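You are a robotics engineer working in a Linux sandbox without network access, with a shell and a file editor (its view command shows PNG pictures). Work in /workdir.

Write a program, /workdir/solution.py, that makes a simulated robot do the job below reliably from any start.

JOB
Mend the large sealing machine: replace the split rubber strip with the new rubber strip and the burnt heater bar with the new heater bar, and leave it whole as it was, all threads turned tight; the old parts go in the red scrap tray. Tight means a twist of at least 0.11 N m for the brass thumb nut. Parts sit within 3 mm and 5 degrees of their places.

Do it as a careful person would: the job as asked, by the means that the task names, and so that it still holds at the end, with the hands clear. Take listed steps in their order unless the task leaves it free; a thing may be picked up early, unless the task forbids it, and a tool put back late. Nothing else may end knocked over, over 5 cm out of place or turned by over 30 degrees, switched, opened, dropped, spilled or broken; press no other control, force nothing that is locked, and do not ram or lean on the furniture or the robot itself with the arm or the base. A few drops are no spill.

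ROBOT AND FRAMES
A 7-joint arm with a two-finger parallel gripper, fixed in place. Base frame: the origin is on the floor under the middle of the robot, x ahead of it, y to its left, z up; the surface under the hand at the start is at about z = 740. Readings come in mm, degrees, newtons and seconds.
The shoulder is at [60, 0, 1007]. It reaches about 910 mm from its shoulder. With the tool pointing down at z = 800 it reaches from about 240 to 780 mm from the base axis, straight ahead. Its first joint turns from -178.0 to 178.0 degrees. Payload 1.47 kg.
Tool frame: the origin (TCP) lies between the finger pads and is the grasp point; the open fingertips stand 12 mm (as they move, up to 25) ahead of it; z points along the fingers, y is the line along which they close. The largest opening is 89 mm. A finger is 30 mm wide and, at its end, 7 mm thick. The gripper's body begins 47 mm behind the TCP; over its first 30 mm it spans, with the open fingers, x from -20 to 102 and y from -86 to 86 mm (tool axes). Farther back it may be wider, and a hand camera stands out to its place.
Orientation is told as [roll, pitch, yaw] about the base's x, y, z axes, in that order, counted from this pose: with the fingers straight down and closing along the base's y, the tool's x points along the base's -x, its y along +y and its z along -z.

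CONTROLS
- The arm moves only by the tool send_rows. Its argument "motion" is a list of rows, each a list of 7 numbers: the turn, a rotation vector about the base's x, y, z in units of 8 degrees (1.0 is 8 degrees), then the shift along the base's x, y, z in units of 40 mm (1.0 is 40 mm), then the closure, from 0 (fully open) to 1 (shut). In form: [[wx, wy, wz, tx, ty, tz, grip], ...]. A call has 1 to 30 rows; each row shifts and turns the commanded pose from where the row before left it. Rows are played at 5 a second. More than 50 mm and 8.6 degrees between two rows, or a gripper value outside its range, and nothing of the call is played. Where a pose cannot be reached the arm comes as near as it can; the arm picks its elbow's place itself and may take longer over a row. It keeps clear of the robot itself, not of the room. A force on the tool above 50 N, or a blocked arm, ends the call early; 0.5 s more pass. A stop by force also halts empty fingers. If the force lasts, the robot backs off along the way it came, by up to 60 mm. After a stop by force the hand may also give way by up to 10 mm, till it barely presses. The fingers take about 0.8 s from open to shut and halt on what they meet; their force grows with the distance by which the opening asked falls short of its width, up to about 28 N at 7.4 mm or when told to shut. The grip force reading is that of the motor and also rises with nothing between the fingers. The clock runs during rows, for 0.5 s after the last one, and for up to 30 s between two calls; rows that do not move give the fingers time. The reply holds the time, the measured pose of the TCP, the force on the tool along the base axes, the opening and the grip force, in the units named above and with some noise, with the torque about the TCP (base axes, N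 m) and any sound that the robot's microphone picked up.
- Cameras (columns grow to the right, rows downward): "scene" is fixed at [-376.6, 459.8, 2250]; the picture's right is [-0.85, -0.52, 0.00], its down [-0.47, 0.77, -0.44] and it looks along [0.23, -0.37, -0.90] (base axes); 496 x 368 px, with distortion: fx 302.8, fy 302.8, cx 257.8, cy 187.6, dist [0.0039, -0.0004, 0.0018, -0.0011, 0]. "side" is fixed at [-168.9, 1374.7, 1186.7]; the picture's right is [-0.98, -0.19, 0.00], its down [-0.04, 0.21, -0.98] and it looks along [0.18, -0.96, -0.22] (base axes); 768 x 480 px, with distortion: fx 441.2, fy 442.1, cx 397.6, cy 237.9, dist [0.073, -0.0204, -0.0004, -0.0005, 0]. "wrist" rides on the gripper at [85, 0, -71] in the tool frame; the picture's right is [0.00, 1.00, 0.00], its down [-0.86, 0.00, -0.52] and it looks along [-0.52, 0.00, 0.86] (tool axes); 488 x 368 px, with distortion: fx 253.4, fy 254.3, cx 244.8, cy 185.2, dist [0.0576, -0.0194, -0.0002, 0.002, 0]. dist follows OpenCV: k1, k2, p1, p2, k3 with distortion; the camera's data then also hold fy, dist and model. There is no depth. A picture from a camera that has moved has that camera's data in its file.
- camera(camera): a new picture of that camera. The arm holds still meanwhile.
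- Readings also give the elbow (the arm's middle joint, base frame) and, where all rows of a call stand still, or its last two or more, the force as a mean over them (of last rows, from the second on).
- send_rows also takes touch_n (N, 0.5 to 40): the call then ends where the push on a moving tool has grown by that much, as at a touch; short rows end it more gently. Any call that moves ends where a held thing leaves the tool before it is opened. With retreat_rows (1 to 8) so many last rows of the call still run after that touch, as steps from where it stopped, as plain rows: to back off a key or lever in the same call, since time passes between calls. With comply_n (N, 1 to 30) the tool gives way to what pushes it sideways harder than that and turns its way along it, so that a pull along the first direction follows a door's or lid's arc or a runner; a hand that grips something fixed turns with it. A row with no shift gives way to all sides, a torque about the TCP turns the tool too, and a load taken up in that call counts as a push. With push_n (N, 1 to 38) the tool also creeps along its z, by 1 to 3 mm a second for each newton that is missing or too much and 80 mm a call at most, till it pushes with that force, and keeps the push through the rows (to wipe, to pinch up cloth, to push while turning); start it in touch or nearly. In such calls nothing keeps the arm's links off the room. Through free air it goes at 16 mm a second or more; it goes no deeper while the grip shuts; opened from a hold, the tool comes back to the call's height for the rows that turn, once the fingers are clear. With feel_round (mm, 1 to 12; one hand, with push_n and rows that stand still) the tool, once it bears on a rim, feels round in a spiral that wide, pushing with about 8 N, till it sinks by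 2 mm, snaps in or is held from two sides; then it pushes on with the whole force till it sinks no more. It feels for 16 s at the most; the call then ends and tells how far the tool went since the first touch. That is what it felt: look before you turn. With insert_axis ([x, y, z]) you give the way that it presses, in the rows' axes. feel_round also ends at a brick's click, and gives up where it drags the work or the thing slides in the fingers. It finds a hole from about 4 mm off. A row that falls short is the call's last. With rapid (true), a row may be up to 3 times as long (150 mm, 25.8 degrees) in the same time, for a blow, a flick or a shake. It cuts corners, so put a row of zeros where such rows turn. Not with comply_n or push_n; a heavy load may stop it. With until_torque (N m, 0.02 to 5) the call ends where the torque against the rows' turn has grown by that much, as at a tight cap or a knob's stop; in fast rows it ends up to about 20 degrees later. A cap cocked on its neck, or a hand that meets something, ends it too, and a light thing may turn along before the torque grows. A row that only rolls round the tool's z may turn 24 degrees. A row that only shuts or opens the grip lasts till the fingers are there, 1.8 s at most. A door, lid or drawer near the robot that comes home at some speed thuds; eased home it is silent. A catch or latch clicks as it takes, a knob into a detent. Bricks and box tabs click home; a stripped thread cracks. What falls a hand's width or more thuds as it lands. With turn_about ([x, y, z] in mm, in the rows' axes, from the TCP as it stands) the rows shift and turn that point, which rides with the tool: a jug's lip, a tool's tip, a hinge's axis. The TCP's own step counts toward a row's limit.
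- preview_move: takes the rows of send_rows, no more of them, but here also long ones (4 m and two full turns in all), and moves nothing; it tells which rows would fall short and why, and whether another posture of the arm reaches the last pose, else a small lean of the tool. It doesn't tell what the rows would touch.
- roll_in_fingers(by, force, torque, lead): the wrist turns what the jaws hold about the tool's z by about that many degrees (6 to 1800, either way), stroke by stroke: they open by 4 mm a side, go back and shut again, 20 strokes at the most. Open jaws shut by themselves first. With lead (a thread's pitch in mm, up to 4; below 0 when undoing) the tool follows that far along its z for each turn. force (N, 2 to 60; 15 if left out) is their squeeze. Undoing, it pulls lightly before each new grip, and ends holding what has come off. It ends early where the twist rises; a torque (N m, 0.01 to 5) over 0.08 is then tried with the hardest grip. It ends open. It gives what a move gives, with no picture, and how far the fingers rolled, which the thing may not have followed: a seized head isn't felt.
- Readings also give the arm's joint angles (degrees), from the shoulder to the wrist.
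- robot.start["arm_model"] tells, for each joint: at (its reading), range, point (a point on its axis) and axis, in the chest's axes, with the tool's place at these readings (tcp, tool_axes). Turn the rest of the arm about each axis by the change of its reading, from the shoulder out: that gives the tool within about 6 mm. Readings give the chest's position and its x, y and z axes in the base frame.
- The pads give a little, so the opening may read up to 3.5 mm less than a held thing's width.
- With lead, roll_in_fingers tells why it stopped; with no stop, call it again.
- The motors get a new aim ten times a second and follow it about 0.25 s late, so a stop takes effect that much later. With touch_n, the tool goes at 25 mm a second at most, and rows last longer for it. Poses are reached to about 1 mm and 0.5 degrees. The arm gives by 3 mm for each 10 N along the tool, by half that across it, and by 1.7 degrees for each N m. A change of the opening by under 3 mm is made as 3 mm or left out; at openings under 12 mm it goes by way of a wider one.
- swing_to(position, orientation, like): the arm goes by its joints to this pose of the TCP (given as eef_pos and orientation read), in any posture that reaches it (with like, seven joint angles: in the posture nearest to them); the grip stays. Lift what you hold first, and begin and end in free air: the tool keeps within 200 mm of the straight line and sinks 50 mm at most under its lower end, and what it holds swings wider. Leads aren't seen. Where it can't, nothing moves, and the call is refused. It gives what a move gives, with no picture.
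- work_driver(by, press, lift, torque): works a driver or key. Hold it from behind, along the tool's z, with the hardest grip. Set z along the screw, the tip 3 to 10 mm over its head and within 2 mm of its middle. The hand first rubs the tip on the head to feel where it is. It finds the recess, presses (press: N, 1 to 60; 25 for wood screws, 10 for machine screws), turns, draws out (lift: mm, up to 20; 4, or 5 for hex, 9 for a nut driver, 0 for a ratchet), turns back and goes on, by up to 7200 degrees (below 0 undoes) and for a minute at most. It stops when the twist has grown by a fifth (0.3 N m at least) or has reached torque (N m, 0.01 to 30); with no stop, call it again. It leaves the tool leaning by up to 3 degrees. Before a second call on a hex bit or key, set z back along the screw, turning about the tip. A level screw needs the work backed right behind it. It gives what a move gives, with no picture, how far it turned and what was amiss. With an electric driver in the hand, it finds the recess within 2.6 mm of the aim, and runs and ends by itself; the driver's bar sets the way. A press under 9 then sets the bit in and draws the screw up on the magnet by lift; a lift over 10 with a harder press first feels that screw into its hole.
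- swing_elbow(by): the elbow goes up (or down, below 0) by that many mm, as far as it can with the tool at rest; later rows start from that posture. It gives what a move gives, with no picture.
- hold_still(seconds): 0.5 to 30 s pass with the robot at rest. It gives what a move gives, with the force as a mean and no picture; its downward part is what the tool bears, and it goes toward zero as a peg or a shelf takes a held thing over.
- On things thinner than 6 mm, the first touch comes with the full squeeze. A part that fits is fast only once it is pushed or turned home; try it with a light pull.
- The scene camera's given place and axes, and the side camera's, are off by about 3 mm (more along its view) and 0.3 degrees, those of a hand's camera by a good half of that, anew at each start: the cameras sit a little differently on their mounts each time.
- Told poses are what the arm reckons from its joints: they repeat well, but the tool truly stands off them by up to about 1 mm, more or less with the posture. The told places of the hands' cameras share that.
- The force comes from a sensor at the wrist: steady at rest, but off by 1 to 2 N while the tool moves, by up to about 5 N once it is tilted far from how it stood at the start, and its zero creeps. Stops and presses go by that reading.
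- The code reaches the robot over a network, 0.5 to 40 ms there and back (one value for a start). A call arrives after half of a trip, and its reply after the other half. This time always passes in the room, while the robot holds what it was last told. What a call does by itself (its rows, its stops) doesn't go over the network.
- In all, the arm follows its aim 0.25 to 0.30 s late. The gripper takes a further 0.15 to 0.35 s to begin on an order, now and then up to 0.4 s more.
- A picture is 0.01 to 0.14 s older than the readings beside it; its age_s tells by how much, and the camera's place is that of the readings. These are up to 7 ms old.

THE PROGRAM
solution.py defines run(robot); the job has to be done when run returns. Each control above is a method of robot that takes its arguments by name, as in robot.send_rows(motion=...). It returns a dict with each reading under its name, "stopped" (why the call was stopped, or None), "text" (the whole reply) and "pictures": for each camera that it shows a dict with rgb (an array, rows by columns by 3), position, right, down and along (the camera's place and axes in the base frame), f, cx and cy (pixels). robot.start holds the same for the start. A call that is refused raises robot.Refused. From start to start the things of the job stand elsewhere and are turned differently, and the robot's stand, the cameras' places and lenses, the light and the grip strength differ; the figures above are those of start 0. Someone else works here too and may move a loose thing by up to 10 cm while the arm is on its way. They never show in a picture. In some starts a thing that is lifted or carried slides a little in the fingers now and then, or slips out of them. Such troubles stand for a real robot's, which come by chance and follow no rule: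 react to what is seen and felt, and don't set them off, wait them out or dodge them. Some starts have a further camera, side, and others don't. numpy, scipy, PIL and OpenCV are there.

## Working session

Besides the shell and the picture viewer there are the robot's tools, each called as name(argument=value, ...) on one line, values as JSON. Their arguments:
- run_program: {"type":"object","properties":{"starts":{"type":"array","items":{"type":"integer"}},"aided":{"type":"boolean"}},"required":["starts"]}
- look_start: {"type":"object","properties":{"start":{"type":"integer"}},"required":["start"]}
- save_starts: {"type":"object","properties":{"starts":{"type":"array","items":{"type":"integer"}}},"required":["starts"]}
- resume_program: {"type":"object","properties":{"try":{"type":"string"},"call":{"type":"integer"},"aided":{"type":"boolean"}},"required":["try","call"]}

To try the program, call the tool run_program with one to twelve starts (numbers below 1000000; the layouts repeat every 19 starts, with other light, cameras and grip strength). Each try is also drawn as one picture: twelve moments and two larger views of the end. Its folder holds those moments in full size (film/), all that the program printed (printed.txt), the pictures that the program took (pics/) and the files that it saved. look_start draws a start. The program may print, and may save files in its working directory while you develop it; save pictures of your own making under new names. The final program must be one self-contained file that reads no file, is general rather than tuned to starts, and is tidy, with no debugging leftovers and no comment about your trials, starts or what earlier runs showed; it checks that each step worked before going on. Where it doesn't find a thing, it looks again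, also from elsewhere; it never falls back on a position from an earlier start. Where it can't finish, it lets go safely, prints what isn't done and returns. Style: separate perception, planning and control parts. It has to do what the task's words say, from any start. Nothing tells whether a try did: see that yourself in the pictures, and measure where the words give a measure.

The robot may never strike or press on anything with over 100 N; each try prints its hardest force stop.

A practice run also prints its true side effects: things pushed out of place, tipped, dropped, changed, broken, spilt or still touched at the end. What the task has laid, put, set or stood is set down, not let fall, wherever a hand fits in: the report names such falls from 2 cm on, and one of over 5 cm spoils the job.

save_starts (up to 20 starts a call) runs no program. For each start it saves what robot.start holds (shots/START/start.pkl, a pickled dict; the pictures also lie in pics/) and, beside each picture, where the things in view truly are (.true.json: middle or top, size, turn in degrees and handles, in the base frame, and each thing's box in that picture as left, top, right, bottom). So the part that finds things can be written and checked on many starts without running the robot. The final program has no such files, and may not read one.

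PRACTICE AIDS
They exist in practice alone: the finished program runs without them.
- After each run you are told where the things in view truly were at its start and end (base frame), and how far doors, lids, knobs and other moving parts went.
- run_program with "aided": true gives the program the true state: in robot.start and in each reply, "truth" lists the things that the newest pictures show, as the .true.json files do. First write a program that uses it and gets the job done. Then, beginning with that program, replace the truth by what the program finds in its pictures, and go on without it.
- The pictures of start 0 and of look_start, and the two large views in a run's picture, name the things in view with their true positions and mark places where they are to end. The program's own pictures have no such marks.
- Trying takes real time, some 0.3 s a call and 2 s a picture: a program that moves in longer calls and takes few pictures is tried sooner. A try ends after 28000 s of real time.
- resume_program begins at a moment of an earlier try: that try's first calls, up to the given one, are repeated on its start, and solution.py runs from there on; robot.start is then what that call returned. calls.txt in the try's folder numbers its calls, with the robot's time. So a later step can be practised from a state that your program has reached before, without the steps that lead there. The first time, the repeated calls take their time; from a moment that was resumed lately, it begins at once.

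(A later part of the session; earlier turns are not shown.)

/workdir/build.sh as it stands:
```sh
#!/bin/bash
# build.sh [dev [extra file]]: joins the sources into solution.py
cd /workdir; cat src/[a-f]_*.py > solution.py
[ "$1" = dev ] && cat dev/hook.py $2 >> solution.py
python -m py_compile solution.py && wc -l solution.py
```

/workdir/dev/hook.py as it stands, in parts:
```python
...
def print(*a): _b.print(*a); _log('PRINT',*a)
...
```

run_program(starts=[200,201,202,203,204,205,206,207,208,209,210,211])

```text
start 200: the program ran to its end; ended at 915 s after 524 calls; force stops 0; side effects: none; picture: runs/066_start200/film.png
truly, at the start (base frame, mm): large vacuum sealer middle [431.0, 241.0, 758.0], turned -94.0 degrees; new heater bar middle [608.0, 210.0, 746.0], turned -93.0 degrees; brass thumb nut middle [412.0, 365.0, 773.0], turned -94.0 degrees; brass thumb nut middle [394.0, 122.0, 773.0], turned -94.0 degrees; foam ring middle [445.0, 240.0, 768.0], turned -94.0 degrees; foam ring middle [521.0, 234.0, 768.0], turned -94.0 degrees; new rubber strip middle [648.0, 215.0, 747.0], turned -90.0 degrees; split rubber strip middle [563.0, 231.0, 767.0], turned -94.0 degrees; burnt heater bar middle [403.0, 243.0, 767.0], turned -94.0 degrees; scrap top [481.0, -88.0, 744.0], turned -74.0 degrees; red scrap tray middle [481.0, -88.0, 751.0], turned -74.0 degrees; large sealer lid middle [534.0, 233.0, 752.0], turned to 180.0 degrees (shut 0.0, open 180.0); leaflet middle [797.0, 143.0, 873.0], turned -98.0 degrees
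truly, at the end (base frame, mm): large vacuum sealer middle [430.0, 241.0, 758.0], turned -94.0 degrees; new heater bar middle [402.0, 244.0, 767.0], turned -94.0 degrees; brass thumb nut middle [412.0, 365.0, 773.0], turned 135.0 degrees; brass thumb nut middle [393.0, 122.0, 773.0], turned -25.0 degrees; foam ring middle [444.0, 240.0, 768.0], turned -94.0 degrees; foam ring middle [520.0, 234.0, 768.0], turned -94.0 degrees; new rubber strip middle [562.0, 231.0, 767.0], turned -94.0 degrees; split rubber strip middle [475.0, -62.0, 751.0], turned -164.0 degrees; burnt heater bar middle [482.0, -89.0, 750.0], turned -164.0 degrees; scrap top [481.0, -88.0, 744.0], turned -74.0 degrees; red scrap tray middle [481.0, -88.0, 751.0], turned -74.0 degrees; large sealer lid middle [533.0, 233.0, 752.0], turned to 180.0 degrees (shut 0.0, open 180.0); leaflet middle [797.0, 143.0, 873.0], turned -98.0 degrees
truly, parts that move: large sealer lid turns from 0 (shut) to 180 (open) degrees: 180 at the start, 180 to 180 on the way, 180 at the end; white card box right lid wing turns from 90 (shut) to 0 (open) degrees: 0 at the start, 0 to 0 on the way, 0 at the end; white card box right back ear turns from 90 (shut) to 0 (open) degrees: 0 at the start, 0 to 0 on the way, 0 at the end; white card box lid flap turns from 90 (shut) to 0 (open) degrees: 0 at the start, 0 to 0 on the way, 0 at the end; white card box lid turns from 90 (shut) to 0 (open) degrees: 0 at the start, 0 to 0 on the way, 0 at the end; white card box left lid wing turns from 90 (shut) to 0 (open) degrees: 0 at the start, 0 to 0 on the way, 0 at the end; white card box back wall turns from 90 (shut) to 0 (open) degrees: -0 at the start, -0 to -0 on the way, -0 at the end
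A nut is tight, at 0.18 N m.
A nut is tight, at 0.19 N m.

start 201: the program ran to its end; ended at 904 s after 418 calls; force stops 0; side effects: none; picture: runs/066_start201/film.png
truly, at the start (base frame, mm): large vacuum sealer middle [432.0, 359.0, 759.0], turned -95.0 degrees; new heater bar middle [515.0, 132.0, 746.0], turned 173.0 degrees; brass thumb nut middle [414.0, 482.0, 775.0], turned -95.0 degrees; brass thumb nut middle [394.0, 239.0, 774.0], turned -95.0 degrees; foam ring middle [446.0, 357.0, 769.0], turned -95.0 degrees; foam ring middle [522.0, 351.0, 769.0], turned -95.0 degrees; new rubber strip middle [665.0, 286.0, 747.0], turned -113.0 degrees; split rubber strip middle [563.0, 347.0, 768.0], turned -95.0 degrees; burnt heater bar middle [404.0, 361.0, 768.0], turned -95.0 degrees; scrap top [564.0, 5.0, 744.0], turned -103.0 degrees; large sealer lid middle [535.0, 350.0, 753.0], turned to 180.0 degrees (shut 0.0, open 180.0); white card box lid flap middle [513.0, 519.0, 742.0], turned to -0.6 degrees (shut 90.0, open 0.0)
truly, at the end (base frame, mm): large vacuum sealer middle [434.0, 357.0, 759.0], turned -95.0 degrees; new heater bar middle [515.0, 132.0, 746.0], turned 173.0 degrees; brass thumb nut middle [418.0, 481.0, 775.0], turned -95.0 degrees; brass thumb nut middle [396.0, 238.0, 774.0], turned -95.0 degrees; foam ring middle [448.0, 356.0, 769.0], turned -95.0 degrees; foam ring middle [524.0, 349.0, 769.0], turned -95.0 degrees; new rubber strip middle [485.0, 290.0, 781.0], turned -50.0 degrees; split rubber strip middle [573.0, 30.0, 751.0], turned 167.0 degrees; burnt heater bar middle [407.0, 360.0, 768.0], turned -95.0 degrees; scrap top [565.0, 5.0, 744.0], turned -103.0 degrees; large sealer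 lid middle [538.0, 348.0, 753.0], turned to 180.0 degrees (shut 0.0, open 180.0); red scrap tray middle [565.0, 5.0, 751.0], turned -103.0 degrees; white card box lid flap middle [514.0, 517.0, 741.0], turned to -0.3 degrees (shut 90.0, open 0.0); white card box right lid wing middle [423.0, 596.0, 742.0], turned to 0.1 degrees (shut 90.0, open 0.0)
truly, parts that move: large sealer lid turns from 0 (shut) to 180 (open) degrees: 180 at the start, 171.5 to 180 on the way, 180 at the end; white card box lid flap turns from 90 (shut) to 0 (open) degrees: -0.6 at the start, -0.6 to -0.1 on the way, -0.3 at the end; white card box right lid wing turns from 90 (shut) to 0 (open) degrees: 0.1 at the start, 0.1 to 0.1 on the way, 0.1 at the end; white card box lid turns from 90 (shut) to 0 (open) degrees: 0.1 at the start, 0 to 0.1 on the way, 0 at the end; white card box left lid wing turns from 90 (shut) to 0 (open) degrees: -0 at the start, -0 to -0 on the way, -0 at the end; white card box right back ear turns from 90 (shut) to 0 (open) degrees: 0 at the start, 0 to 0 on the way, 0 at the end
Trouble: the new strip did not snap into its groove.
Trouble: the new strip slipped from the fingers.
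Trouble: the new strip slipped from the fingers.
Trouble: the new strip slipped from the fingers.
Trouble: the new strip slipped from the fingers.
Trouble: the new strip slipped from the fingers.
Trouble: the new strip slipped from the fingers.
Trouble: the new strip slipped from the fingers.
Trouble: the new strip slipped from the fingers.
Trouble: the machine was not where it had been.
Trouble: the machine was not where it had been.
Trouble: the machine was not where it had been.
Gave up, as the machine was not where it had been. Not done: put in the new strip; press the new strip home; feel how high the nuts stand; undo the first nut; undo the second nut; scrap the burnt bar; put in the new bar; bed the new bar in its recess; put back the first nut; tighten the first nut; put back the second nut; tighten the second nut; see that the split strip is in the tray; see that the burnt bar is in the tray.

start 202: the program ran to its end; ended at 1556 s after 825 calls; force stops 0; side effects: none; picture: runs/066_start202/film.png
truly, at the start (base frame, mm): large vacuum sealer middle [397.0, 288.0, 758.0], turned -94.0 degrees; new heater bar middle [603.0, 245.0, 746.0], turned -95.0 degrees; brass thumb nut middle [377.0, 411.0, 773.0], turned -94.0 degrees; brass thumb nut middle [361.0, 168.0, 773.0], turned -94.0 degrees; foam ring middle [411.0, 287.0, 768.0], turned -94.0 degrees; foam ring middle [487.0, 282.0, 768.0], turned -94.0 degrees; new rubber strip middle [649.0, 279.0, 747.0], turned -87.0 degrees; split rubber strip middle [529.0, 279.0, 767.0], turned -94.0 degrees; burnt heater bar middle [369.0, 290.0, 767.0], turned -94.0 degrees; scrap top [500.0, -32.0, 744.0], turned -91.0 degrees; white card box right lid wing middle [372.0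, 598.0, 741.0], turned to 0.0 degrees (shut 90.0, open 0.0); white card box lid flap middle [463.0, 519.0, 741.0], turned to 0.0 degrees (shut 90.0, open 0.0); white card box right back ear middle [363.0, 687.0, 741.0], turned to 0.0 degrees (shut 90.0, open 0.0); white card box lid middle [463.0, 600.0, 741.0], turned to 0.0 degrees (shut 90.0, open 0.0); large sealer lid middle [500.0, 281.0, 752.0], turned to 180.0 degrees (shut 0.0, open 180.0); white card box back wall middle [463.0, 686.0, 741.0], turned to -0.0 degrees (shut 90.0, open 0.0)
truly, at the end (base frame, mm): large vacuum sealer middle [396.0, 287.0, 758.0], turned -94.0 degrees; new heater bar middle [368.0, 289.0, 767.0], turned -94.0 degrees; brass thumb nut middle [376.0, 411.0, 773.0], turned -9.0 degrees; brass thumb nut middle [361.0, 167.0, 773.0], turned 41.0 degrees; foam ring middle [410.0, 286.0, 768.0], turned -94.0 degrees; foam ring middle [486.0, 281.0, 768.0], turned -94.0 degrees; new rubber strip middle [528.0, 279.0, 767.0], turned -94.0 degrees; split rubber strip middle [500.0, -6.0, 751.0], turned 179.0 degrees; burnt heater bar middle [501.0, -34.0, 750.0], turned 179.0 degrees; scrap top [501.0, -32.0, 744.0], turned -91.0 degrees; red scrap tray middle [501.0, -32.0, 751.0], turned -91.0 degrees; large sealer lid middle [500.0, 281.0, 752.0], turned to 180.0 degrees (shut 0.0, open 180.0)
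truly, parts that move: white card box right lid wing turns from 90 (shut) to 0 (open) degrees: 0 at the start, 0 to 0 on the way, 0 at the end; white card box lid flap turns from 90 (shut) to 0 (open) degrees: 0 at the start, 0 to 0 on the way, 0 at the end; white card box right back ear turns from 90 (shut) to 0 (open) degrees: 0 at the start, 0 to 0 on the way, 0 at the end; white card box lid turns from 90 (shut) to 0 (open) degrees: 0 at the start, 0 to 0 on the way, 0 at the end; large sealer lid turns from 0 (shut) to 180 (open) degrees: 180 at the start, 180 to 180 on the way, 180 at the end; white card box back wall turns from 90 (shut) to 0 (open) degrees: -0 at the start, -0 to -0 on the way, -0 at the end; white card box left lid wing turns from 90 (shut) to 0 (open) degrees: 0 at the start, 0 to 0 on the way, 0 at the end
Trouble: the thumb nut slipped from the fingers.
Trouble: the thumb nut slipped from the fingers.
Trouble: the thumb nut slipped from the fingers.
A nut is tight, at 0.20 N m.
A nut is tight, at 0.17 N m.

start 203: the program ran to its end; ended at 899 s after 516 calls; force stops 0; side effects: none; picture: runs/066_start203/film.png
truly, at the start (base frame, mm): large vacuum sealer middle [396.0, 252.0, 758.0], turned -88.0 degrees; new heater bar middle [604.0, 238.0, 746.0], turned -90.0 degrees; brass thumb nut middle [364.0, 373.0, 773.0], turned -88.0 degrees; brass thumb nut middle [373.0, 129.0, 773.0], turned -88.0 degrees; foam ring middle [410.0, 253.0, 768.0], turned -88.0 degrees; foam ring middle [486.0, 256.0, 768.0], turned -88.0 degrees; new rubber strip middle [654.0, 297.0, 747.0], turned -91.0 degrees; split rubber strip middle [528.0, 257.0, 767.0], turned -88.0 degrees; burnt heater bar middle [368.0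, 251.0, 767.0], turned -88.0 degrees; scrap top [484.0, -22.0, 744.0], turned -98.0 degrees; large sealer lid middle [500.0, 256.0, 752.0], turned to 180.0 degrees (shut 0.0, open 180.0); red scrap tray middle [484.0, -22.0, 751.0], turned -98.0 degrees; leaflet middle [811.0, 184.0, 873.0], turned -98.0 degrees
truly, at the end (base frame, mm): large vacuum sealer middle [395.0, 252.0, 758.0], turned -88.0 degrees; new heater bar middle [367.0, 251.0, 767.0], turned -88.0 degrees; brass thumb nut middle [363.0, 373.0, 773.0], turned -112.0 degrees; brass thumb nut middle [371.0, 130.0, 773.0], turned -124.0 degrees; foam ring middle [409.0, 253.0, 768.0], turned -88.0 degrees; foam ring middle [485.0, 255.0, 768.0], turned -88.0 degrees; new rubber strip middle [527.0, 257.0, 767.0], turned -88.0 degrees; split rubber strip middle [488.0, 4.0, 751.0], turned 172.0 degrees; burnt heater bar middle [484.0, -24.0, 750.0], turned 172.0 degrees; scrap top [484.0, -22.0, 744.0], turned -98.0 degrees; red scrap tray middle [484.0, -22.0, 751.0], turned -98.0 degrees; large sealer lid middle [498.0, 256.0, 752.0], turned to 180.0 degrees (shut 0.0, open 180.0); leaflet middle [811.0, 184.0, 873.0], turned -98.0 degrees
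truly, parts that move: large sealer lid turns from 0 (shut) to 180 (open) degrees: 180 at the start, 180 to 180 on the way, 180 at the end; white card box right lid wing turns from 90 (shut) to 0 (open) degrees: 0 at the start, 0 to 0 on the way, 0 at the end; white card box lid flap turns from 90 (shut) to 0 (open) degrees: 0 at the start, 0 to 0 on the way, 0 at the end; white card box right back ear turns from 90 (shut) to 0 (open) degrees: 0 at the start, 0 to 0 on the way, 0 at the end; white card box lid turns from 90 (shut) to 0 (open) degrees: 0 at the start, 0 to 0 on the way, 0 at the end; white card box left lid wing turns from 90 (shut) to 0 (open) degrees: 0 at the start, 0 to 0 on the way, 0 at the end
A nut is tight, at 0.19 N m.
A nut is tight, at 0.19 N m.

start 204: the program ran to its end; ended at 1008 s after 571 calls; force stops 0; side effects: none; picture: runs/066_start204/film.png
truly, at the start (base frame, mm): large vacuum sealer middle [308.0, 337.0, 758.0], turned -53.0 degrees; new heater bar middle [445.0, 481.0, 746.0], turned -46.0 degrees; brass thumb nut middle [213.0, 418.0, 773.0], turned -53.0 degrees; brass thumb nut middle [359.0, 223.0, 773.0], turned -53.0 degrees; foam ring middle [320.0, 346.0, 768.0], turned -53.0 degrees; foam ring middle [381.0, 391.0, 768.0], turned -53.0 degrees; new rubber strip middle [452.0, 553.0, 745.0], turned 145.0 degrees; split rubber strip middle [414.0, 417.0, 767.0], turned -53.0 degrees; burnt heater bar middle [286.0, 321.0, 767.0], turned -53.0 degrees; scrap top [607.0, 182.0, 744.0], turned -35.0 degrees; large sealer lid middle [391.0, 400.0, 752.0], turned to 180.0 degrees (shut 0.0, open 180.0); red scrap tray middle [607.0, 182.0, 751.0], turned -35.0 degrees
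truly, at the end (base frame, mm): large vacuum sealer middle [308.0, 337.0, 758.0], turned -53.0 degrees; new heater bar middle [285.0, 320.0, 767.0], turned -53.0 degrees; brass thumb nut middle [212.0, 418.0, 773.0], turned 45.0 degrees; brass thumb nut middle [359.0, 223.0, 773.0], turned 57.0 degrees; foam ring middle [319.0, 345.0, 768.0], turned -53.0 degrees; foam ring middle [380.0, 391.0, 768.0], turned -53.0 degrees; new rubber strip middle [414.0, 416.0, 767.0], turned 127.0 degrees; split rubber strip middle [587.0, 198.0, 751.0], turned -125.0 degrees; burnt heater bar middle [610.0, 181.0, 750.0], turned -125.0 degrees; scrap top [607.0, 182.0, 744.0], turned -35.0 degrees; red scrap tray middle [607.0, 182.0, 751.0], turned -35.0 degrees; large sealer lid middle [391.0, 399.0, 752.0], turned to 180.0 degrees (shut 0.0, open 180.0)
truly, parts that move: large sealer lid turns from 0 (shut) to 180 (open) degrees: 180 at the start, 180 to 180 on the way, 180 at the end; white card box lid flap turns from 90 (shut) to 0 (open) degrees: 0 at the start, 0 to 0 on the way, 0 at the end; white card box right lid wing turns from 90 (shut) to 0 (open) degrees: 0 at the start, 0 to 0 on the way, 0 at the end; white card box lid turns from 90 (shut) to 0 (open) degrees: 0 at the start, 0 to 0 on the way, 0 at the end; white card box left lid wing turns from 90 (shut) to 0 (open) degrees: 0 at the start, 0 to 0 on the way, 0 at the end; white card box right back ear turns from 90 (shut) to 0 (open) degrees: 0 at the start, 0 to 0 on the way, 0 at the end; white card box left back ear turns from 90 (shut) to 0 (open) degrees: 0 at the start, 0 to 0 on the way, 0 at the end
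A nut is tight, at 0.17 N m.
A nut is tight, at 0.19 N m.

start 205: the program ran to its end; ended at 1028 s after 573 calls; force stops 0; side effects: none; picture: runs/066_start205/film.png
truly, at the start (base frame, mm): large vacuum sealer middle [479.0, 328.0, 758.0], turned -94.0 degrees; new heater bar middle [653.0, 265.0, 746.0], turned -90.0 degrees; brass thumb nut middle [460.0, 452.0, 773.0], turned -94.0 degrees; brass thumb nut middle [442.0, 208.0, 773.0], turned -94.0 degrees; foam ring middle [493.0, 327.0, 768.0], turned -94.0 degrees; foam ring middle [569.0, 321.0, 768.0], turned -94.0 degrees; new rubber strip middle [748.0, 264.0, 745.0], turned 95.0 degrees; split rubber strip middle [611.0, 318.0, 767.0], turned -94.0 degrees; burnt heater bar middle [451.0, 330.0, 767.0], turned -94.0 degrees; scrap top [603.0, -13.0, 744.0], turned -111.0 degrees; red scrap tray middle [603.0, -13.0, 751.0], turned -111.0 degrees; large sealer lid middle [582.0, 320.0, 752.0], turned to 180.0 degrees (shut 0.0, open 180.0)
truly, at the end (base frame, mm): large vacuum sealer middle [478.0, 328.0, 758.0], turned -94.0 degrees; new heater bar middle [449.0, 330.0, 767.0], turned -94.0 degrees; brass thumb nut middle [458.0, 452.0, 773.0], turned 115.0 degrees; brass thumb nut middle [441.0, 208.0, 773.0], turned 12.0 degrees; foam ring middle [492.0, 327.0, 768.0], turned -94.0 degrees; foam ring middle [568.0, 322.0, 768.0], turned -94.0 degrees; new rubber strip middle [609.0, 319.0, 767.0], turned 86.0 degrees; split rubber strip middle [613.0, 12.0, 751.0], turned -22.0 degrees; burnt heater bar middle [604.0, -15.0, 750.0], turned 159.0 degrees; scrap top [604.0, -13.0, 744.0], turned -111.0 degrees; red scrap tray middle [604.0, -13.0, 751.0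], turned -111.0 degrees; large sealer lid middle [581.0, 321.0, 752.0], turned to 180.0 degrees (shut 0.0, open 180.0)
truly, parts that move: large sealer lid turns from 0 (shut) to 180 (open) degrees: 180 at the start, 180 to 180 on the way, 180 at the end; white card box right lid wing turns from 90 (shut) to 0 (open) degrees: 0 at the start, 0 to 0 on the way, 0 at the end; white card box lid flap turns from 90 (shut) to 0 (open) degrees: 0 at the start, 0 to 0 on the way, 0 at the end; white card box lid turns from 90 (shut) to 0 (open) degrees: 0 at the start, 0 to 0 on the way, 0 at the end; white card box left lid wing turns from 90 (shut) to 0 (open) degrees: 0 at the start, 0 to 0 on the way, 0 at the end; white card box right back ear turns from 90 (shut) to 0 (open) degrees: 0 at the start, 0 to 0 on the way, 0 at the end; white card box left back ear turns from 90 (shut) to 0 (open) degrees: 0 at the start, 0 to 0 on the way, 0 at the end
A nut is tight, at 0.18 N m.
A nut is tight, at 0.17 N m.

start 206: the program ran to its end; ended at 1176 s after 677 calls; force stops 0; side effects: none; picture: runs/066_start206/film.png
truly, at the start (base frame, mm): large vacuum sealer middle [476.0, 363.0, 759.0], turned -90.0 degrees; new heater bar middle [691.0, 334.0, 746.0], turned -104.0 degrees; brass thumb nut middle [448.0, 485.0, 776.0], turned -90.0 degrees; brass thumb nut middle [447.0, 241.0, 774.0], turned -90.0 degrees; foam ring middle [490.0, 363.0, 769.0], turned -90.0 degrees; foam ring middle [566.0, 363.0, 769.0], turned -90.0 degrees; new rubber strip middle [495.0, 130.0, 745.0], turned 23.0 degrees; split rubber strip middle [608.0, 363.0, 768.0], turned -90.0 degrees; burnt heater bar middle [448.0, 364.0, 769.0], turned -90.0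 degrees; scrap top [569.0, -24.0, 744.0], turned -81.0 degrees; white card box right lid wing middle [422.0, 598.0, 742.0], turned to -0.0 degrees (shut 90.0, open 0.0)
truly, at the end (base frame, mm): large vacuum sealer middle [477.0, 362.0, 759.0], turned -91.0 degrees; new heater bar middle [449.0, 362.0, 769.0], turned -91.0 degrees; brass thumb nut middle [451.0, 484.0, 776.0], turned 132.0 degrees; brass thumb nut middle [448.0, 241.0, 774.0], turned 19.0 degrees; foam ring middle [491.0, 362.0, 769.0], turned -91.0 degrees; foam ring middle [567.0, 361.0, 769.0], turned -91.0 degrees; new rubber strip middle [609.0, 361.0, 768.0], turned 89.0 degrees; split rubber strip middle [567.0, 1.0, 751.0], turned -171.0 degrees; burnt heater bar middle [571.0, -25.0, 750.0], turned -171.0 degrees; scrap top [569.0, -23.0, 744.0], turned -81.0 degrees; red scrap tray middle [569.0, -23.0, 751.0], turned -81.0 degrees
truly, parts that move: white card box right lid wing turns from 90 (shut) to 0 (open) degrees: -0 at the start, -0 to -0 on the way, -0 at the end; large sealer lid turns from 0 (shut) to 180 (open) degrees: 180 at the start, 180 to 180 on the way, 180 at the end; white card box lid flap turns from 90 (shut) to 0 (open) degrees: -0.2 at the start, -0.3 to -0.2 on the way, -0.2 at the end; white card box lid turns from 90 (shut) to 0 (open) degrees: 0 at the start, 0 to 0 on the way, -0 at the end; white card box left lid wing turns from 90 (shut) to 0 (open) degrees: 0 at the start, 0 to 0.1 on the way, 0.1 at the end; white card box right back ear turns from 90 (shut) to 0 (open) degrees: -0 at the start, -0 to -0 on the way, -0 at the end; white card box back wall turns from 90 (shut) to 0 (open) degrees: -0 at the start, -0 to -0 on the way, -0 at the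 end
A nut is tight, at 0.18 N m.
A nut is tight, at 0.20 N m.

start 207: the program ran to its end; ended at 985 s after 543 calls; force stops 0; side effects: none; picture: runs/066_start207/film.png
truly, at the start (base frame, mm): large vacuum sealer middle [474.0, 204.0, 758.0], turned -93.0 degrees; new heater bar middle [672.0, 250.0, 746.0], turned -80.0 degrees; brass thumb nut middle [452.0, 328.0, 773.0], turned -93.0 degrees; brass thumb nut middle [439.0, 84.0, 773.0], turned -93.0 degrees; foam ring middle [488.0, 204.0, 768.0], turned -93.0 degrees; foam ring middle [564.0, 200.0, 768.0], turned -93.0 degrees; new rubber strip middle [736.0, 209.0, 747.0], turned -95.0 degrees; split rubber strip middle [606.0, 197.0, 767.0], turned -93.0 degrees; burnt heater bar middle [446.0, 206.0, 767.0], turned -93.0 degrees; scrap top [592.0, -59.0, 744.0], turned -95.0 degrees; red scrap tray middle [592.0, -59.0, 751.0], turned -95.0 degrees
truly, at the end (base frame, mm): large vacuum sealer middle [473.0, 204.0, 758.0], turned -93.0 degrees; new heater bar middle [445.0, 205.0, 767.0], turned -93.0 degrees; brass thumb nut middle [452.0, 328.0, 773.0], turned -70.0 degrees; brass thumb nut middle [439.0, 84.0, 773.0], turned 72.0 degrees; foam ring middle [487.0, 204.0, 768.0], turned -93.0 degrees; foam ring middle [563.0, 199.0, 768.0], turned -93.0 degrees; new rubber strip middle [605.0, 197.0, 767.0], turned -93.0 degrees; split rubber strip middle [597.0, -33.0, 751.0], turned 171.0 degrees; burnt heater bar middle [592.0, -60.0, 750.0], turned 174.0 degrees; scrap top [590.0, -74.0, 744.0], turned -100.0 degrees; red scrap tray middle [590.0, -74.0, 751.0], turned -100.0 degrees; large sealer lid middle [576.0, 199.0, 752.0], turned to 180.0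 degrees (shut 0.0, open 180.0)
truly, parts that move: white card box right lid wing turns from 90 (shut) to 0 (open) degrees: 0 at the start, 0 to 0 on the way, 0 at the end; white card box lid flap turns from 90 (shut) to 0 (open) degrees: 0 at the start, 0 to 0 on the way, 0 at the end; large sealer lid turns from 0 (shut) to 180 (open) degrees: 180 at the start, 180 to 180 on the way, 180 at the end; white card box lid turns from 90 (shut) to 0 (open) degrees: 0 at the start, 0 to 0 on the way, 0 at the end; white card box right back ear turns from 90 (shut) to 0 (open) degrees: 0 at the start, 0 to 0 on the way, 0 at the end; white card box left lid wing turns from 90 (shut) to 0 (open) degrees: 0 at the start, 0 to 0 on the way, 0 at the end
A nut is tight, at 0.18 N m.
A nut is tight, at 0.18 N m.

start 208: the program ran to its end; ended at 976 s after 553 calls; force stops 0; side effects: none; picture: runs/066_start208/film.png
truly, at the start (base frame, mm): large vacuum sealer middle [236.0, 427.0, 758.0], turned -53.0 degrees; new heater bar middle [416.0, 508.0, 746.0], turned -45.0 degrees; brass thumb nut middle [140.0, 508.0, 773.0], turned -53.0 degrees; brass thumb nut middle [287.0, 313.0, 773.0], turned -53.0 degrees; foam ring middle [247.0, 436.0, 768.0], turned -53.0 degrees; foam ring middle [308.0, 481.0, 768.0], turned -53.0 degrees; new rubber strip middle [422.0, 589.0, 745.0], turned -45.0 degrees; split rubber strip middle [341.0, 507.0, 767.0], turned -53.0 degrees; burnt heater bar middle [214.0, 410.0, 767.0], turned -53.0 degrees; scrap top [566.0, 238.0, 744.0], turned -49.0 degrees; red scrap tray middle [566.0, 238.0, 751.0], turned -49.0 degrees; large sealer lid middle [318.0, 490.0, 752.0], turned to 180.0 degrees (shut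 0.0, open 180.0); leaflet middle [575.0, 648.0, 873.0], turned -50.0 degrees
truly, at the end (base frame, mm): large vacuum sealer middle [235.0, 427.0, 758.0], turned -53.0 degrees; new heater bar middle [213.0, 409.0, 767.0], turned -53.0 degrees; brass thumb nut middle [139.0, 507.0, 773.0], turned -36.0 degrees; brass thumb nut middle [287.0, 312.0, 773.0], turned 101.0 degrees; foam ring middle [246.0, 435.0, 768.0], turned -53.0 degrees; foam ring middle [307.0, 481.0, 768.0], turned -53.0 degrees; new rubber strip middle [341.0, 506.0, 767.0], turned 127.0 degrees; split rubber strip middle [548.0, 257.0, 751.0], turned -139.0 degrees; burnt heater bar middle [568.0, 237.0, 750.0], turned -139.0 degrees; scrap top [566.0, 238.0, 744.0], turned -49.0 degrees; red scrap tray middle [566.0, 238.0, 751.0], turned -49.0 degrees; large sealer lid middle [318.0, 489.0, 752.0], turned to 180.0 degrees (shut 0.0, open 180.0)
truly, parts that move: large sealer lid turns from 0 (shut) to 180 (open) degrees: 180 at the start, 180 to 180 on the way, 180 at the end; white card box lid flap turns from 90 (shut) to 0 (open) degrees: 0 at the start, 0 to 0 on the way, 0 at the end; white card box right lid wing turns from 90 (shut) to 0 (open) degrees: 0 at the start, 0 to 0 on the way, 0 at the end; white card box lid turns from 90 (shut) to 0 (open) degrees: 0 at the start, 0 to 0 on the way, 0 at the end; white card box left lid wing turns from 90 (shut) to 0 (open) degrees: 0 at the start, 0 to 0 on the way, 0 at the end; white card box right back ear turns from 90 (shut) to 0 (open) degrees: 0 at the start, 0 to 0 on the way, 0 at the end
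A nut is tight, at 0.18 N m.
A nut is tight, at 0.17 N m.

start 209: the program ran to its end; ended at 920 s after 513 calls; force stops 0; side effects: none; picture: runs/066_start209/film.png
truly, at the start (base frame, mm): large vacuum sealer middle [469.0, 267.0, 758.0], turned -89.0 degrees; new heater bar middle [657.0, 240.0, 746.0], turned -92.0 degrees; brass thumb nut middle [440.0, 388.0, 773.0], turned -89.0 degrees; brass thumb nut middle [443.0, 144.0, 773.0], turned -89.0 degrees; foam ring middle [483.0, 267.0, 768.0], turned -89.0 degrees; foam ring middle [559.0, 268.0, 768.0], turned -89.0 degrees; new rubber strip middle [721.0, 182.0, 747.0], turned -84.0 degrees; split rubber strip middle [601.0, 268.0, 767.0], turned -89.0 degrees; burnt heater bar middle [441.0, 266.0, 767.0], turned -89.0 degrees; scrap top [605.0, -4.0, 744.0], turned -88.0 degrees; red scrap tray middle [605.0, -4.0, 751.0], turned -88.0 degrees; large sealer lid middle [573.0, 268.0, 752.0], turned to 180.0 degrees (shut 0.0, open 180.0)
truly, at the end (base frame, mm): large vacuum sealer middle [469.0, 266.0, 758.0], turned -89.0 degrees; new heater bar middle [441.0, 266.0, 767.0], turned -89.0 degrees; brass thumb nut middle [439.0, 388.0, 773.0], turned -174.0 degrees; brass thumb nut middle [442.0, 144.0, 773.0], turned 30.0 degrees; foam ring middle [483.0, 266.0, 768.0], turned -89.0 degrees; foam ring middle [559.0, 268.0, 768.0], turned -89.0 degrees; new rubber strip middle [601.0, 268.0, 767.0], turned -89.0 degrees; split rubber strip middle [604.0, 21.0, 751.0], turned -177.0 degrees; burnt heater bar middle [607.0, -8.0, 750.0], turned -178.0 degrees; scrap top [605.0, -4.0, 744.0], turned -88.0 degrees; red scrap tray middle [605.0, -4.0, 751.0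], turned -88.0 degrees; large sealer lid middle [572.0, 268.0, 752.0], turned to 180.0 degrees (shut 0.0, open 180.0)
truly, parts that move: large sealer lid turns from 0 (shut) to 180 (open) degrees: 180 at the start, 180 to 180 on the way, 180 at the end; white card box right lid wing turns from 90 (shut) to 0 (open) degrees: 0 at the start, 0 to 0 on the way, 0 at the end; white card box lid flap turns from 90 (shut) to 0 (open) degrees: 0 at the start, 0 to 0 on the way, 0 at the end; white card box lid turns from 90 (shut) to 0 (open) degrees: 0 at the start, 0 to 0 on the way, 0 at the end; white card box left lid wing turns from 90 (shut) to 0 (open) degrees: 0 at the start, 0 to 0 on the way, 0 at the end; white card box right back ear turns from 90 (shut) to 0 (open) degrees: 0 at the start, 0 to 0 on the way, 0 at the end
A nut is tight, at 0.18 N m.
A nut is tight, at 0.18 N m.

start 210: the program ran to its end; ended at 915 s after 522 calls; force stops 0; side effects: none; picture: runs/066_start210/film.png
truly, at the start (base frame, mm): large vacuum sealer middle [512.0, 260.0, 758.0], turned -99.0 degrees; new heater bar middle [708.0, 288.0, 746.0], turned -94.0 degrees; brass thumb nut middle [504.0, 385.0, 773.0], turned -99.0 degrees; brass thumb nut middle [464.0, 144.0, 773.0], turned -99.0 degrees; foam ring middle [526.0, 258.0, 768.0], turned -99.0 degrees; foam ring middle [601.0, 245.0, 768.0], turned -99.0 degrees; new rubber strip middle [758.0, 258.0, 747.0], turned -90.0 degrees; split rubber strip middle [642.0, 238.0, 767.0], turned -99.0 degrees; burnt heater bar middle [484.0, 264.0, 767.0], turned -99.0 degrees; scrap top [606.0, -38.0, 744.0], turned -95.0 degrees; white card box right lid wing middle [472.0, 598.0, 741.0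], turned to 0.0 degrees (shut 90.0, open 0.0); white card box lid flap middle [563.0, 519.0, 741.0], turned to 0.0 degrees (shut 90.0, open 0.0); large sealer lid middle [614.0, 243.0, 752.0], turned to 180.0 degrees (shut 0.0, open 180.0); white card box lid middle [563.0, 600.0, 741.0], turned to 0.0 degrees (shut 90.0, open 0.0)
truly, at the end (base frame, mm): large vacuum sealer middle [512.0, 260.0, 758.0], turned -99.0 degrees; new heater bar middle [484.0, 265.0, 767.0], turned -100.0 degrees; brass thumb nut middle [504.0, 385.0, 773.0], turned 133.0 degrees; brass thumb nut middle [464.0, 144.0, 773.0], turned 36.0 degrees; foam ring middle [525.0, 257.0, 768.0], turned -99.0 degrees; foam ring middle [600.0, 245.0, 768.0], turned -99.0 degrees; new rubber strip middle [642.0, 238.0, 767.0], turned -99.0 degrees; split rubber strip middle [609.0, -11.0, 751.0], turned 174.0 degrees; burnt heater bar middle [607.0, -41.0, 750.0], turned 175.0 degrees; scrap top [606.0, -38.0, 744.0], turned -95.0 degrees; red scrap tray middle [606.0, -38.0, 751.0], turned -95.0 degrees; large sealer lid middle [614.0, 243.0, 752.0], turned to 180.0 degrees (shut 0.0, open 180.0)
truly, parts that move: white card box right lid wing turns from 90 (shut) to 0 (open) degrees: 0 at the start, 0 to 0 on the way, 0 at the end; white card box lid flap turns from 90 (shut) to 0 (open) degrees: 0 at the start, 0 to 0 on the way, 0 at the end; large sealer lid turns from 0 (shut) to 180 (open) degrees: 180 at the start, 180 to 180 on the way, 180 at the end; white card box lid turns from 90 (shut) to 0 (open) degrees: 0 at the start, 0 to 0 on the way, 0 at the end; white card box left lid wing turns from 90 (shut) to 0 (open) degrees: 0 at the start, 0 to 0 on the way, 0 at the end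; white card box right back ear turns from 90 (shut) to 0 (open) degrees: 0 at the start, 0 to 0 on the way, 0 at the end
A nut is tight, at 0.20 N m.
A nut is tight, at 0.20 N m.

start 211: the program ran to its end; ended at 1237 s after 717 calls; force stops 0; side effects: none; picture: runs/066_start211/film.png
truly, at the start (base frame, mm): large vacuum sealer middle [333.0, 229.0, 758.0], turned -94.0 degrees; new heater bar middle [593.0, 154.0, 746.0], turned -89.0 degrees; brass thumb nut middle [314.0, 353.0, 773.0], turned -94.0 degrees; brass thumb nut middle [296.0, 109.0, 773.0], turned -94.0 degrees; foam ring middle [347.0, 228.0, 768.0], turned -94.0 degrees; foam ring middle [423.0, 223.0, 768.0], turned -94.0 degrees; new rubber strip middle [534.0, 214.0, 745.0], turned -84.0 degrees; split rubber strip middle [464.0, 220.0, 767.0], turned -94.0 degrees; burnt heater bar middle [305.0, 231.0, 767.0], turned -94.0 degrees; scrap top [443.0, -98.0, 744.0], turned -80.0 degrees; red scrap tray middle [443.0, -98.0, 751.0], turned -80.0 degrees; large sealer lid middle [436.0, 222.0, 752.0], turned to 180.0 degrees (shut 0.0, open 180.0); leaflet middle [749.0, 158.0, 873.0], turned -87.0 degrees
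truly, at the end (base frame, mm): large vacuum sealer middle [332.0, 229.0, 758.0], turned -94.0 degrees; new heater bar middle [304.0, 230.0, 767.0], turned -94.0 degrees; brass thumb nut middle [313.0, 353.0, 773.0], turned 65.0 degrees; brass thumb nut middle [295.0, 109.0, 773.0], turned 42.0 degrees; foam ring middle [346.0, 228.0, 768.0], turned -94.0 degrees; foam ring middle [422.0, 223.0, 768.0], turned -94.0 degrees; new rubber strip middle [464.0, 220.0, 767.0], turned -94.0 degrees; split rubber strip middle [478.0, -96.0, 751.0], turned -169.0 degrees; burnt heater bar middle [448.0, -126.0, 750.0], turned -170.0 degrees; scrap top [444.0, -98.0, 744.0], turned -80.0 degrees; red scrap tray middle [444.0, -98.0, 751.0], turned -80.0 degrees; large sealer lid middle [435.0, 222.0, 752.0], turned to 180.0 degrees (shut 0.0, open 180.0); leaflet middle [749.0, 158.0, 873.0], turned -87.0 degrees
truly, parts that move: large sealer lid turns from 0 (shut) to 180 (open) degrees: 180 at the start, 180 to 180 on the way, 180 at the end; white card box right lid wing turns from 90 (shut) to 0 (open) degrees: 0 at the start, 0 to 0 on the way, 0 at the end; white card box right back ear turns from 90 (shut) to 0 (open) degrees: 0 at the start, 0 to 0 on the way, 0 at the end; white card box lid flap turns from 90 (shut) to 0 (open) degrees: 0 at the start, 0 to 0 on the way, 0 at the end; white card box lid turns from 90 (shut) to 0 (open) degrees: 0 at the start, 0 to 0 on the way, 0 at the end; white card box right side turns from 90 (shut) to 0 (open) degrees: 0 at the start, 0 to 0 on the way, 0 at the end; white card box back wall turns from 90 (shut) to 0 (open) degrees: -0 at the start, -0 to -0 on the way, -0 at the end; white card box left lid wing turns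 from 90 (shut) to 0 (open) degrees: 0 at the start, 0 to 0 on the way, 0 at the end
A nut is tight, at 0.18 N m.
A nut is tight, at 0.18 N m.
```

```bash
cd /workdir; awk '{printf "%s@%s%s ",$1,$2,($4=="camera"?"C":"")}' runs/066_start201/calls.txt | cut -c1-1800; echo; python3 - <<'EOF'
import cv2,glob,numpy as np
f=sorted(glob.glob('/workdir/runs/066_start201/pics/*wrist.png')); print([x[-13:-10] for x in f])
EOF
```

```text
1@1.0 2@2.7 3@3.7 4@4.6 5@4.6C 6@7.4 7@8.3 8@8.3C 9@11.1 10@12.0 11@12.0C 12@14.8 13@15.7 14@15.7C 15@18.3 16@19.2 17@19.2C 18@28.0 19@29.0 20@29.0C 21@31.6 22@32.5 23@32.5C 24@37.2 25@38.2 26@38.2C 27@42.9 28@43.8 29@43.8C 30@49.8 31@50.7 32@50.7C 33@55.5 34@56.4 35@56.4C 36@61.2 37@62.1 38@62.1C 39@70.8 40@76.3 41@77.2 42@77.2C 43@79.3 44@80.2 45@81.5 46@83.3 47@84.7 48@85.4 49@86.2 50@87.5 51@88.5 52@90.0 53@91.0 54@92.5 55@94.4 56@101.0 57@102.3 58@103.2 59@103.2C 60@104.4 61@108.8 62@110.1 63@111.0 64@112.6 65@117.7 66@118.6 67@118.6C 68@124.7 69@125.6 70@125.6C 71@131.6 72@132.5 73@132.5C 74@139.2 75@142.3 76@143.2 77@143.2C 78@144.8 79@151.3 80@154.7 81@155.6 82@155.6C 83@157.6 84@158.5 85@158.5C 86@160.2 87@161.1 88@163.6 89@165.8 90@167.1 91@168.2 92@171.5 93@172.5 94@172.5C 95@173.8 96@176.6 97@179.0 98@180.1 99@181.0 100@183.7 101@184.9 102@185.8 103@186.8 104@187.7 105@188.6 106@189.6 107@190.5 108@191.4 109@192.3 110@193.2 111@194.2 112@195.1 113@196.0 114@197.3 115@198.5 116@199.6 117@201.4 118@207.7 119@208.6 120@208.6C 121@215.2 122@217.3 123@218.2 124@218.2C 125@237.4 126@238.3 127@238.3C 128@244.9 129@246.8 130@247.7 131@247.7C 132@252.3 133@253.2 134@259.0 135@259.9 136@262.4 137@263.9 138@265.1 139@265.9 140@267.5 141@273.8 142@274.7 143@274.7C 144@281.3 145@283.2 146@284.1 147@284.1C 148@299.6 149@300.6 150@300.6C 151@307.2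 152@309.1 153@310.1 154@310.1C 155@314.1 156@315.0 157@320.7 158@321.6 159@324.2 160@325.7 161@326.8 162@327.8 163@328.8 164@330.3 165@336.6 166@337.6 167@337.6C 168@344.1 169@346.0 170@347.0 171@347.0C 172@360.2 173@361.1 174@361.1C 175@367.7 176@369.6 177@370.5 178@370.5C 179@374.4 180@375.4 181@381.1 182@382.1 183@384.6 184@386.1 185@387.2 186@388.1 187@388.9 188@390.4 189@396.7 190@397.7 191@397.7C 192@404.2 193@406.2 194@407

['000', '005', '009', '012', '016', '019', '023', '026', '030', '034', '038', '042', '046', '052', '073', '083', '087', '091', '096', '102', '105', '116', '145', '149', '153', '157', '171', '176', '180', '184', '198', '203', '206', '211', '225', '229', '233', '237', '251', '256', '259', '264', '278', '282', '285', '290', '304', '308', '311', '316', '329', '334', '337', '341', '353', '361', '365', '371', '374', '383', '386', '390', '399', '403', '408', '411', '421', '424', '428', '436', '440', '446', '449', '458', '461']
```

```bash
cd /workdir; echo "_CFG.update(stop=4)" > dev/e1.py; ./build.sh dev dev/e1.py
```

```text
2182 solution.py
```

run_program(starts=[201], aided=true)

```text
start 201: the program ran to its end; ended at 205 s after 120 calls; force stops 0; side effects: none; picture: runs/067_start201/film.png
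truly, at the start (base frame, mm): large vacuum sealer middle [432.0, 359.0, 759.0], turned -95.0 degrees; new heater bar middle [515.0, 132.0, 746.0], turned 173.0 degrees; brass thumb nut middle [414.0, 482.0, 775.0], turned -95.0 degrees; brass thumb nut middle [394.0, 239.0, 774.0], turned -95.0 degrees; foam ring middle [446.0, 357.0, 769.0], turned -95.0 degrees; foam ring middle [522.0, 351.0, 769.0], turned -95.0 degrees; new rubber strip middle [665.0, 286.0, 747.0], turned -113.0 degrees; split rubber strip middle [563.0, 347.0, 768.0], turned -95.0 degrees; burnt heater bar middle [404.0, 361.0, 768.0], turned -95.0 degrees; scrap top [564.0, 5.0, 744.0], turned -103.0 degrees; large sealer lid middle [535.0, 350.0, 753.0], turned to 180.0 degrees (shut 0.0, open 180.0); white card box lid flap middle [513.0, 519.0, 742.0], turned to -0.6 degrees (shut 90.0, open 0.0)
truly, at the end (base frame, mm): large vacuum sealer middle [432.0, 359.0, 759.0], turned -95.0 degrees; new heater bar middle [515.0, 132.0, 746.0], turned 173.0 degrees; brass thumb nut middle [415.0, 482.0, 775.0], turned -95.0 degrees; brass thumb nut middle [394.0, 239.0, 774.0], turned -95.0 degrees; foam ring middle [446.0, 357.0, 769.0], turned -95.0 degrees; foam ring middle [522.0, 351.0, 769.0], turned -95.0 degrees; new rubber strip middle [564.0, 347.0, 768.0], turned -95.0 degrees; split rubber strip middle [571.0, 29.0, 751.0], turned 167.0 degrees; burnt heater bar middle [404.0, 361.0, 768.0], turned -95.0 degrees; scrap top [564.0, 6.0, 744.0], turned -103.0 degrees; large sealer lid middle [535.0, 350.0, 753.0], turned to 180.0 degrees (shut 0.0, open 180.0); white card box lid flap middle [513.0, 519.0, 742.0], turned to -0.3 degrees (shut 90.0, open 0.0); red scrap tray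 middle [564.0, 6.0, 751.0], turned -103.0 degrees; white card box right lid wing middle [422.0, 598.0, 742.0], turned to 0.1 degrees (shut 90.0, open 0.0); white card box lid middle [513.0, 600.0, 742.0], turned to 0.1 degrees (shut 90.0, open 0.0)
truly, parts that move: large sealer lid turns from 0 (shut) to 180 (open) degrees: 180 at the start, 180 to 180 on the way, 180 at the end; white card box lid flap turns from 90 (shut) to 0 (open) degrees: -0.6 at the start, -0.6 to -0.3 on the way, -0.3 at the end; white card box right lid wing turns from 90 (shut) to 0 (open) degrees: 0.1 at the start, 0.1 to 0.1 on the way, 0.1 at the end; white card box lid turns from 90 (shut) to 0 (open) degrees: 0.1 at the start, 0 to 0.1 on the way, 0.1 at the end; white card box left lid wing turns from 90 (shut) to 0 (open) degrees: -0 at the start, -0 to -0 on the way, -0 at the end; white card box right back ear turns from 90 (shut) to 0 (open) degrees: 0 at the start, 0 to 0 on the way, 0 at the end
Trouble: the arm was stopped: stopped in row 3: the held thing left the tool; the commanded pose is now the measured one.
```

```bash
cd /workdir; cp dev/solution_061.py solution.py; r=$(ls -d runs/*_start201 | tail -1); n=$(grep -n "> feel_into" $r/log.txt | head -1 | cut -d: -f1); sed -n "$n,$((n+48))p" $r/log.txt | sed 's/  */ /g' | grep -v "^ fit\|^ view" | sed 's/ q3.*q7 [-0-9]*//; s/stopped in row[^T{]*/stop /' | cut -c1-200
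```

```text
 > feel_into 4.0 1.3 2.0
 > sight
 . #84 12r d[-98.0 101.8 40.1] t157 p 567.7 387.0 823.8 o 0.2 -0.1 -94.6 F 0.2 0.0 -0.2 T 0.00 0.03 0.01 w 10.8 TRUE 567 388 799 y-95 t1 791 806
 . #85 2r d[0.0 0.0 0.0] t158 p 567.8 387.0 823.8 o 0.2 -0.1 -94.6 F 0.2 -0.1 -0.1 T 0.01 0.03 0.02 w 10.8 TRUE 568 387 799 y-95 t1 791 806
 > machine_here
 < machine_here local -0.14 -0.44 0.00 -0.09
 > touch_beside 4.0 2.0
 . #87 4r d[1.0 -40.7 0.0] t159 p 568.3 346.3 823.4 o 0.0 0.3 -95.1 F 0.0 -0.2 0.0 T 0.02 0.00 0.00 w 10.8 TRUE 568 347 798 y-95 t0 791 806
 . #88 10r d[0.0 0.0 -21.7] touch t162 p 568.6 346.3 801.9 o 0.0 0.3 -95.1 F 0.2 0.0 -0.2 T 0.01 0.03 0.00 w 10.8 TRUE 568 347 777 y-95 t0 769 784
 . #89 15r d[0.0 0.0 -9.2] touch t164 p 569.0 346.4 796.7 o 0.0 0.4 -95.1 F 0.2 0.0 1.0 T 0.03 0.04 0.01 w 10.8 stop TRUE 569 347 772 y-95 t0 764 779
 . #90 3r d[0.0 0.0 5.0] t166 p 568.9 345.8 801.7 o 0.0 0.3 -95.1 F 0.1 -0.2 -0.1 T 0.03 0.02 0.01 w 10.8 TRUE 569 347 776 y-95 t0 769 784
 . #91 2r d[-5.0 1.0 -2.0] t166 p 564.2 347.1 799.5 o 0.0 0.4 -95.1 F 0.1 0.2 0.1 T -0.03 0.02 0.00 w 10.8 TRUE 564 348 774 y-95 t0 767 782
 . #92 4r d[-0.3 -0.3 0.2] t168 p 563.7 346.9 800.2 o 0.0 0.4 -95.1 F 0.0 -0.1 0.0 T 0.01 0.00 0.00 w 10.8 TRUE 564 348 775 y-95 t0 768 782
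 . #93 4r d[0.2 -0.1 -0.5] t169 p 563.6 346.7 799.9 o 0.2 -0.1 -95.1 F 0.1 -0.1 -0.4 T 0.02 0.02 0.00 w 10.8 TRUE 564 347 775 y-95 t1 767 782
 . #94 11r d[0.0 0.0 -6.5] touch t172 p 563.8 346.9 794.6 o 0.1 0.0 -95.0 F 0.0 -0.1 1.3 T 0.07 0.04 0.00 w 10.8 stop TRUE 564 347 769 y-95 t0 762 777
 . #95 6r d[0.0 0.0 -4.9] touch t173 p 563.8 347.1 794.5 o 0.1 0.0 -95.0 F 0.0 -0.3 1.2 T 0.09 0.06 0.02 w 10.8 stop TRUE 564 348 769 y-95 t0 762 777
 . #96 2r d[0.0 0.0 -2.0] t174 p 563.9 347.2 794.0 o 0.0 0.1 -95.0 F -0.8 -0.6 2.8 T 0.12 0.09 0.03 w 10.8 TRUE 564 348 769 y-95 t0 762 776
 . #97 2r d[0.0 0.0 -2.0] t175 p 563.9 346.7 792.6 o -0.1 0.3 -95.0 F -1.5 -1.6 4.5 T 0.20 0.16 0.04 w 10.8 {'heard': 'snap'} TRUE 564 347 767 y-95 t0 760 775
 . #98 2r d[0.0 0.0 1.1] t176 p 563.8 346.7 792.8 o 0.1 0.3 -95.0 F -1.1 -1.2 2.9 T 0.25 0.08 0.04 w 10.8 TRUE 564 347 768 y-95 t0 760 775
 . #99 2r d[0.0 0.0 0.0] t177 p 563.4 347.2 791.4 o 0.0 0.0 -95.0 F 0.0 -0.3 0.1 T 0.03 -0.01 0.00 w 23.9 
STEP 3 at call 99
> press_strip
 > touch_top 14.0 80
 . #100 2r d[0.0 0.0 19.0] t178 p 564.3 346.9 810.0 o 0.1 0.0 -95.0 F 0.4 -0.1 0.1 T 0.01 0.06 0.00 w 23.9 
 . #101 2r d[0.0 0.0 0.0] t180 p 564.3 347.0 810.1 o 0.1 0.0 -95.0 F 0.1 -0.1 0.1 T 0.02 0.02 0.01 w 0.0 
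 . #102 8r d[-6.9 -80.4 -3.7] t182 p 557.0 266.3 806.8 o 0.1 0.2 -94.9 F 0.2 -0.1 0.2 T 0.01 0.03 0.00 w 0.0 
 . #103 9r d[0.0 0.0 -11.4] touch t184 p 557.2 266.5 798.3 o 0.1 0.2 -94.9 F -0.2 -0.1 1.2 T -0.01 0.01 0.00 w 0.0 stop 
 < touch_top -0.11
 . #104 2r d[0.0 0.0 -2.0] t185 p 557.4 266.5 798.0 o 0.2 0.2 -94.8 F -0.9 -1.2 3.8 T 0.07 0.03 0.03 w 0.0 
 . #105 2r d[0.0 0.0 -2.0] t186 p 557.5 266.5 797.9 o 0.2 0.2 -94.8 F -3.2 -2.6 8.0 T 0.04 0.07 0.04 w 0.0 
 . #106 2r d[0.0 0.0 -2.0] t187 p 557.5 266.5 797.9 o 0.2 0.2 -94.8 F -4.7 -3.9 12.2 T 0.06 0.16 0.02 w 0.0 
 . #107 2r d[0.0 0.0 4.6] t188 p 557.5 266.5 798.0 o 0.1 0.2 -94.8 F -1.1 -0.9 2.6 T 0.04 0.01 0.03 w 0.0 
 > touch_top 14.0 -80
 . #108 2r d[0.0 0.0 13.0] t189 p 557.1 266.5 809.7 o 0.1 0.1 -94.9 F 0.2 0.1 -0.1 T -0.01 0.04 0.00 w 0.0 
 . #109 2r d[0.0 0.0 0.0] t190 p 557.2 266.7 809.7 o 0.1 0.1 -94.9 F 0.1 0.0 -0.1 T 0.00 0.00 0.00 w 0.0 
 . #110 9r d[13.9 159.3 -2.7] t192 p 570.9 425.6 806.9 o 0.1 0.1 -94.9 F -0.1 0.0 -0.4 T 0.00 0.00 0.01 w 0.0 
 . #111 9r d[0.0 0.0 -10.9] touch t194 p 571.5 425.9 798.9 o 0.1 0.1 -94.9 F 0.3 0.1 0.7 T 0.00 0.03 0.00 w 0.0 stop 
 < touch_top -0.09
 . #112 2r d[0.0 0.0 -2.0] t195 p 571.6 425.8 798.6 o 0.2 0.2 -94.9 F -0.7 -1.0 2.8 T 0.02 0.04 0.02 w 0.0 
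 . #113 2r d[0.0 0.0 -2.0] t196 p 571.6 425.9 798.5 o 0.2 0.2 -94.9 F -2.2 -2.6 6.4 T -0.02 0.08 0.00 w 0.0 
 . #114 2r d[0.0 0.0 -2.0] t197 p 571.7 425.9 798.5 o 0.2 0.2 -94.9 F -2.9 -3.1 8.0 T -0.05 0.11 0.00 w 0.0 
 . #115 2r d[0.0 0.0 -2.0] t198 p 571.7 425.9 798.4 o 0.2 0.1 -94.9 F -4.3 -4.2 10.6 T -0.11 0.14 -0.01 w 0.0 
 . #116 2r d[0.0 0.0 6.5] t199 p 571.3 425.8 798.8 o 0.2 0.2 -94.9 F 1.2 0.3 2.4 T 0.04 -0.02 0.01 w 0.0 
> withdraw
 . #117 2r d[0.0 0.0 0.0] t200 p 570.7 425.5 796.7 o 0.2 0.1 -94.9 F -1.2 -1.5 0.2 T -0.03 0.08 -0.04 w 9.2 
 . #118 13r d[-188.0 -156.7 203.3] t201 p 570.1 424.0 820.0 o 0.4 0.3 -94.9 F 0.1 0.2 0.8 T -0.05 0.02 0.00 w 8.1 stop 
PRINT Trouble: the arm was stopped: stop 
```

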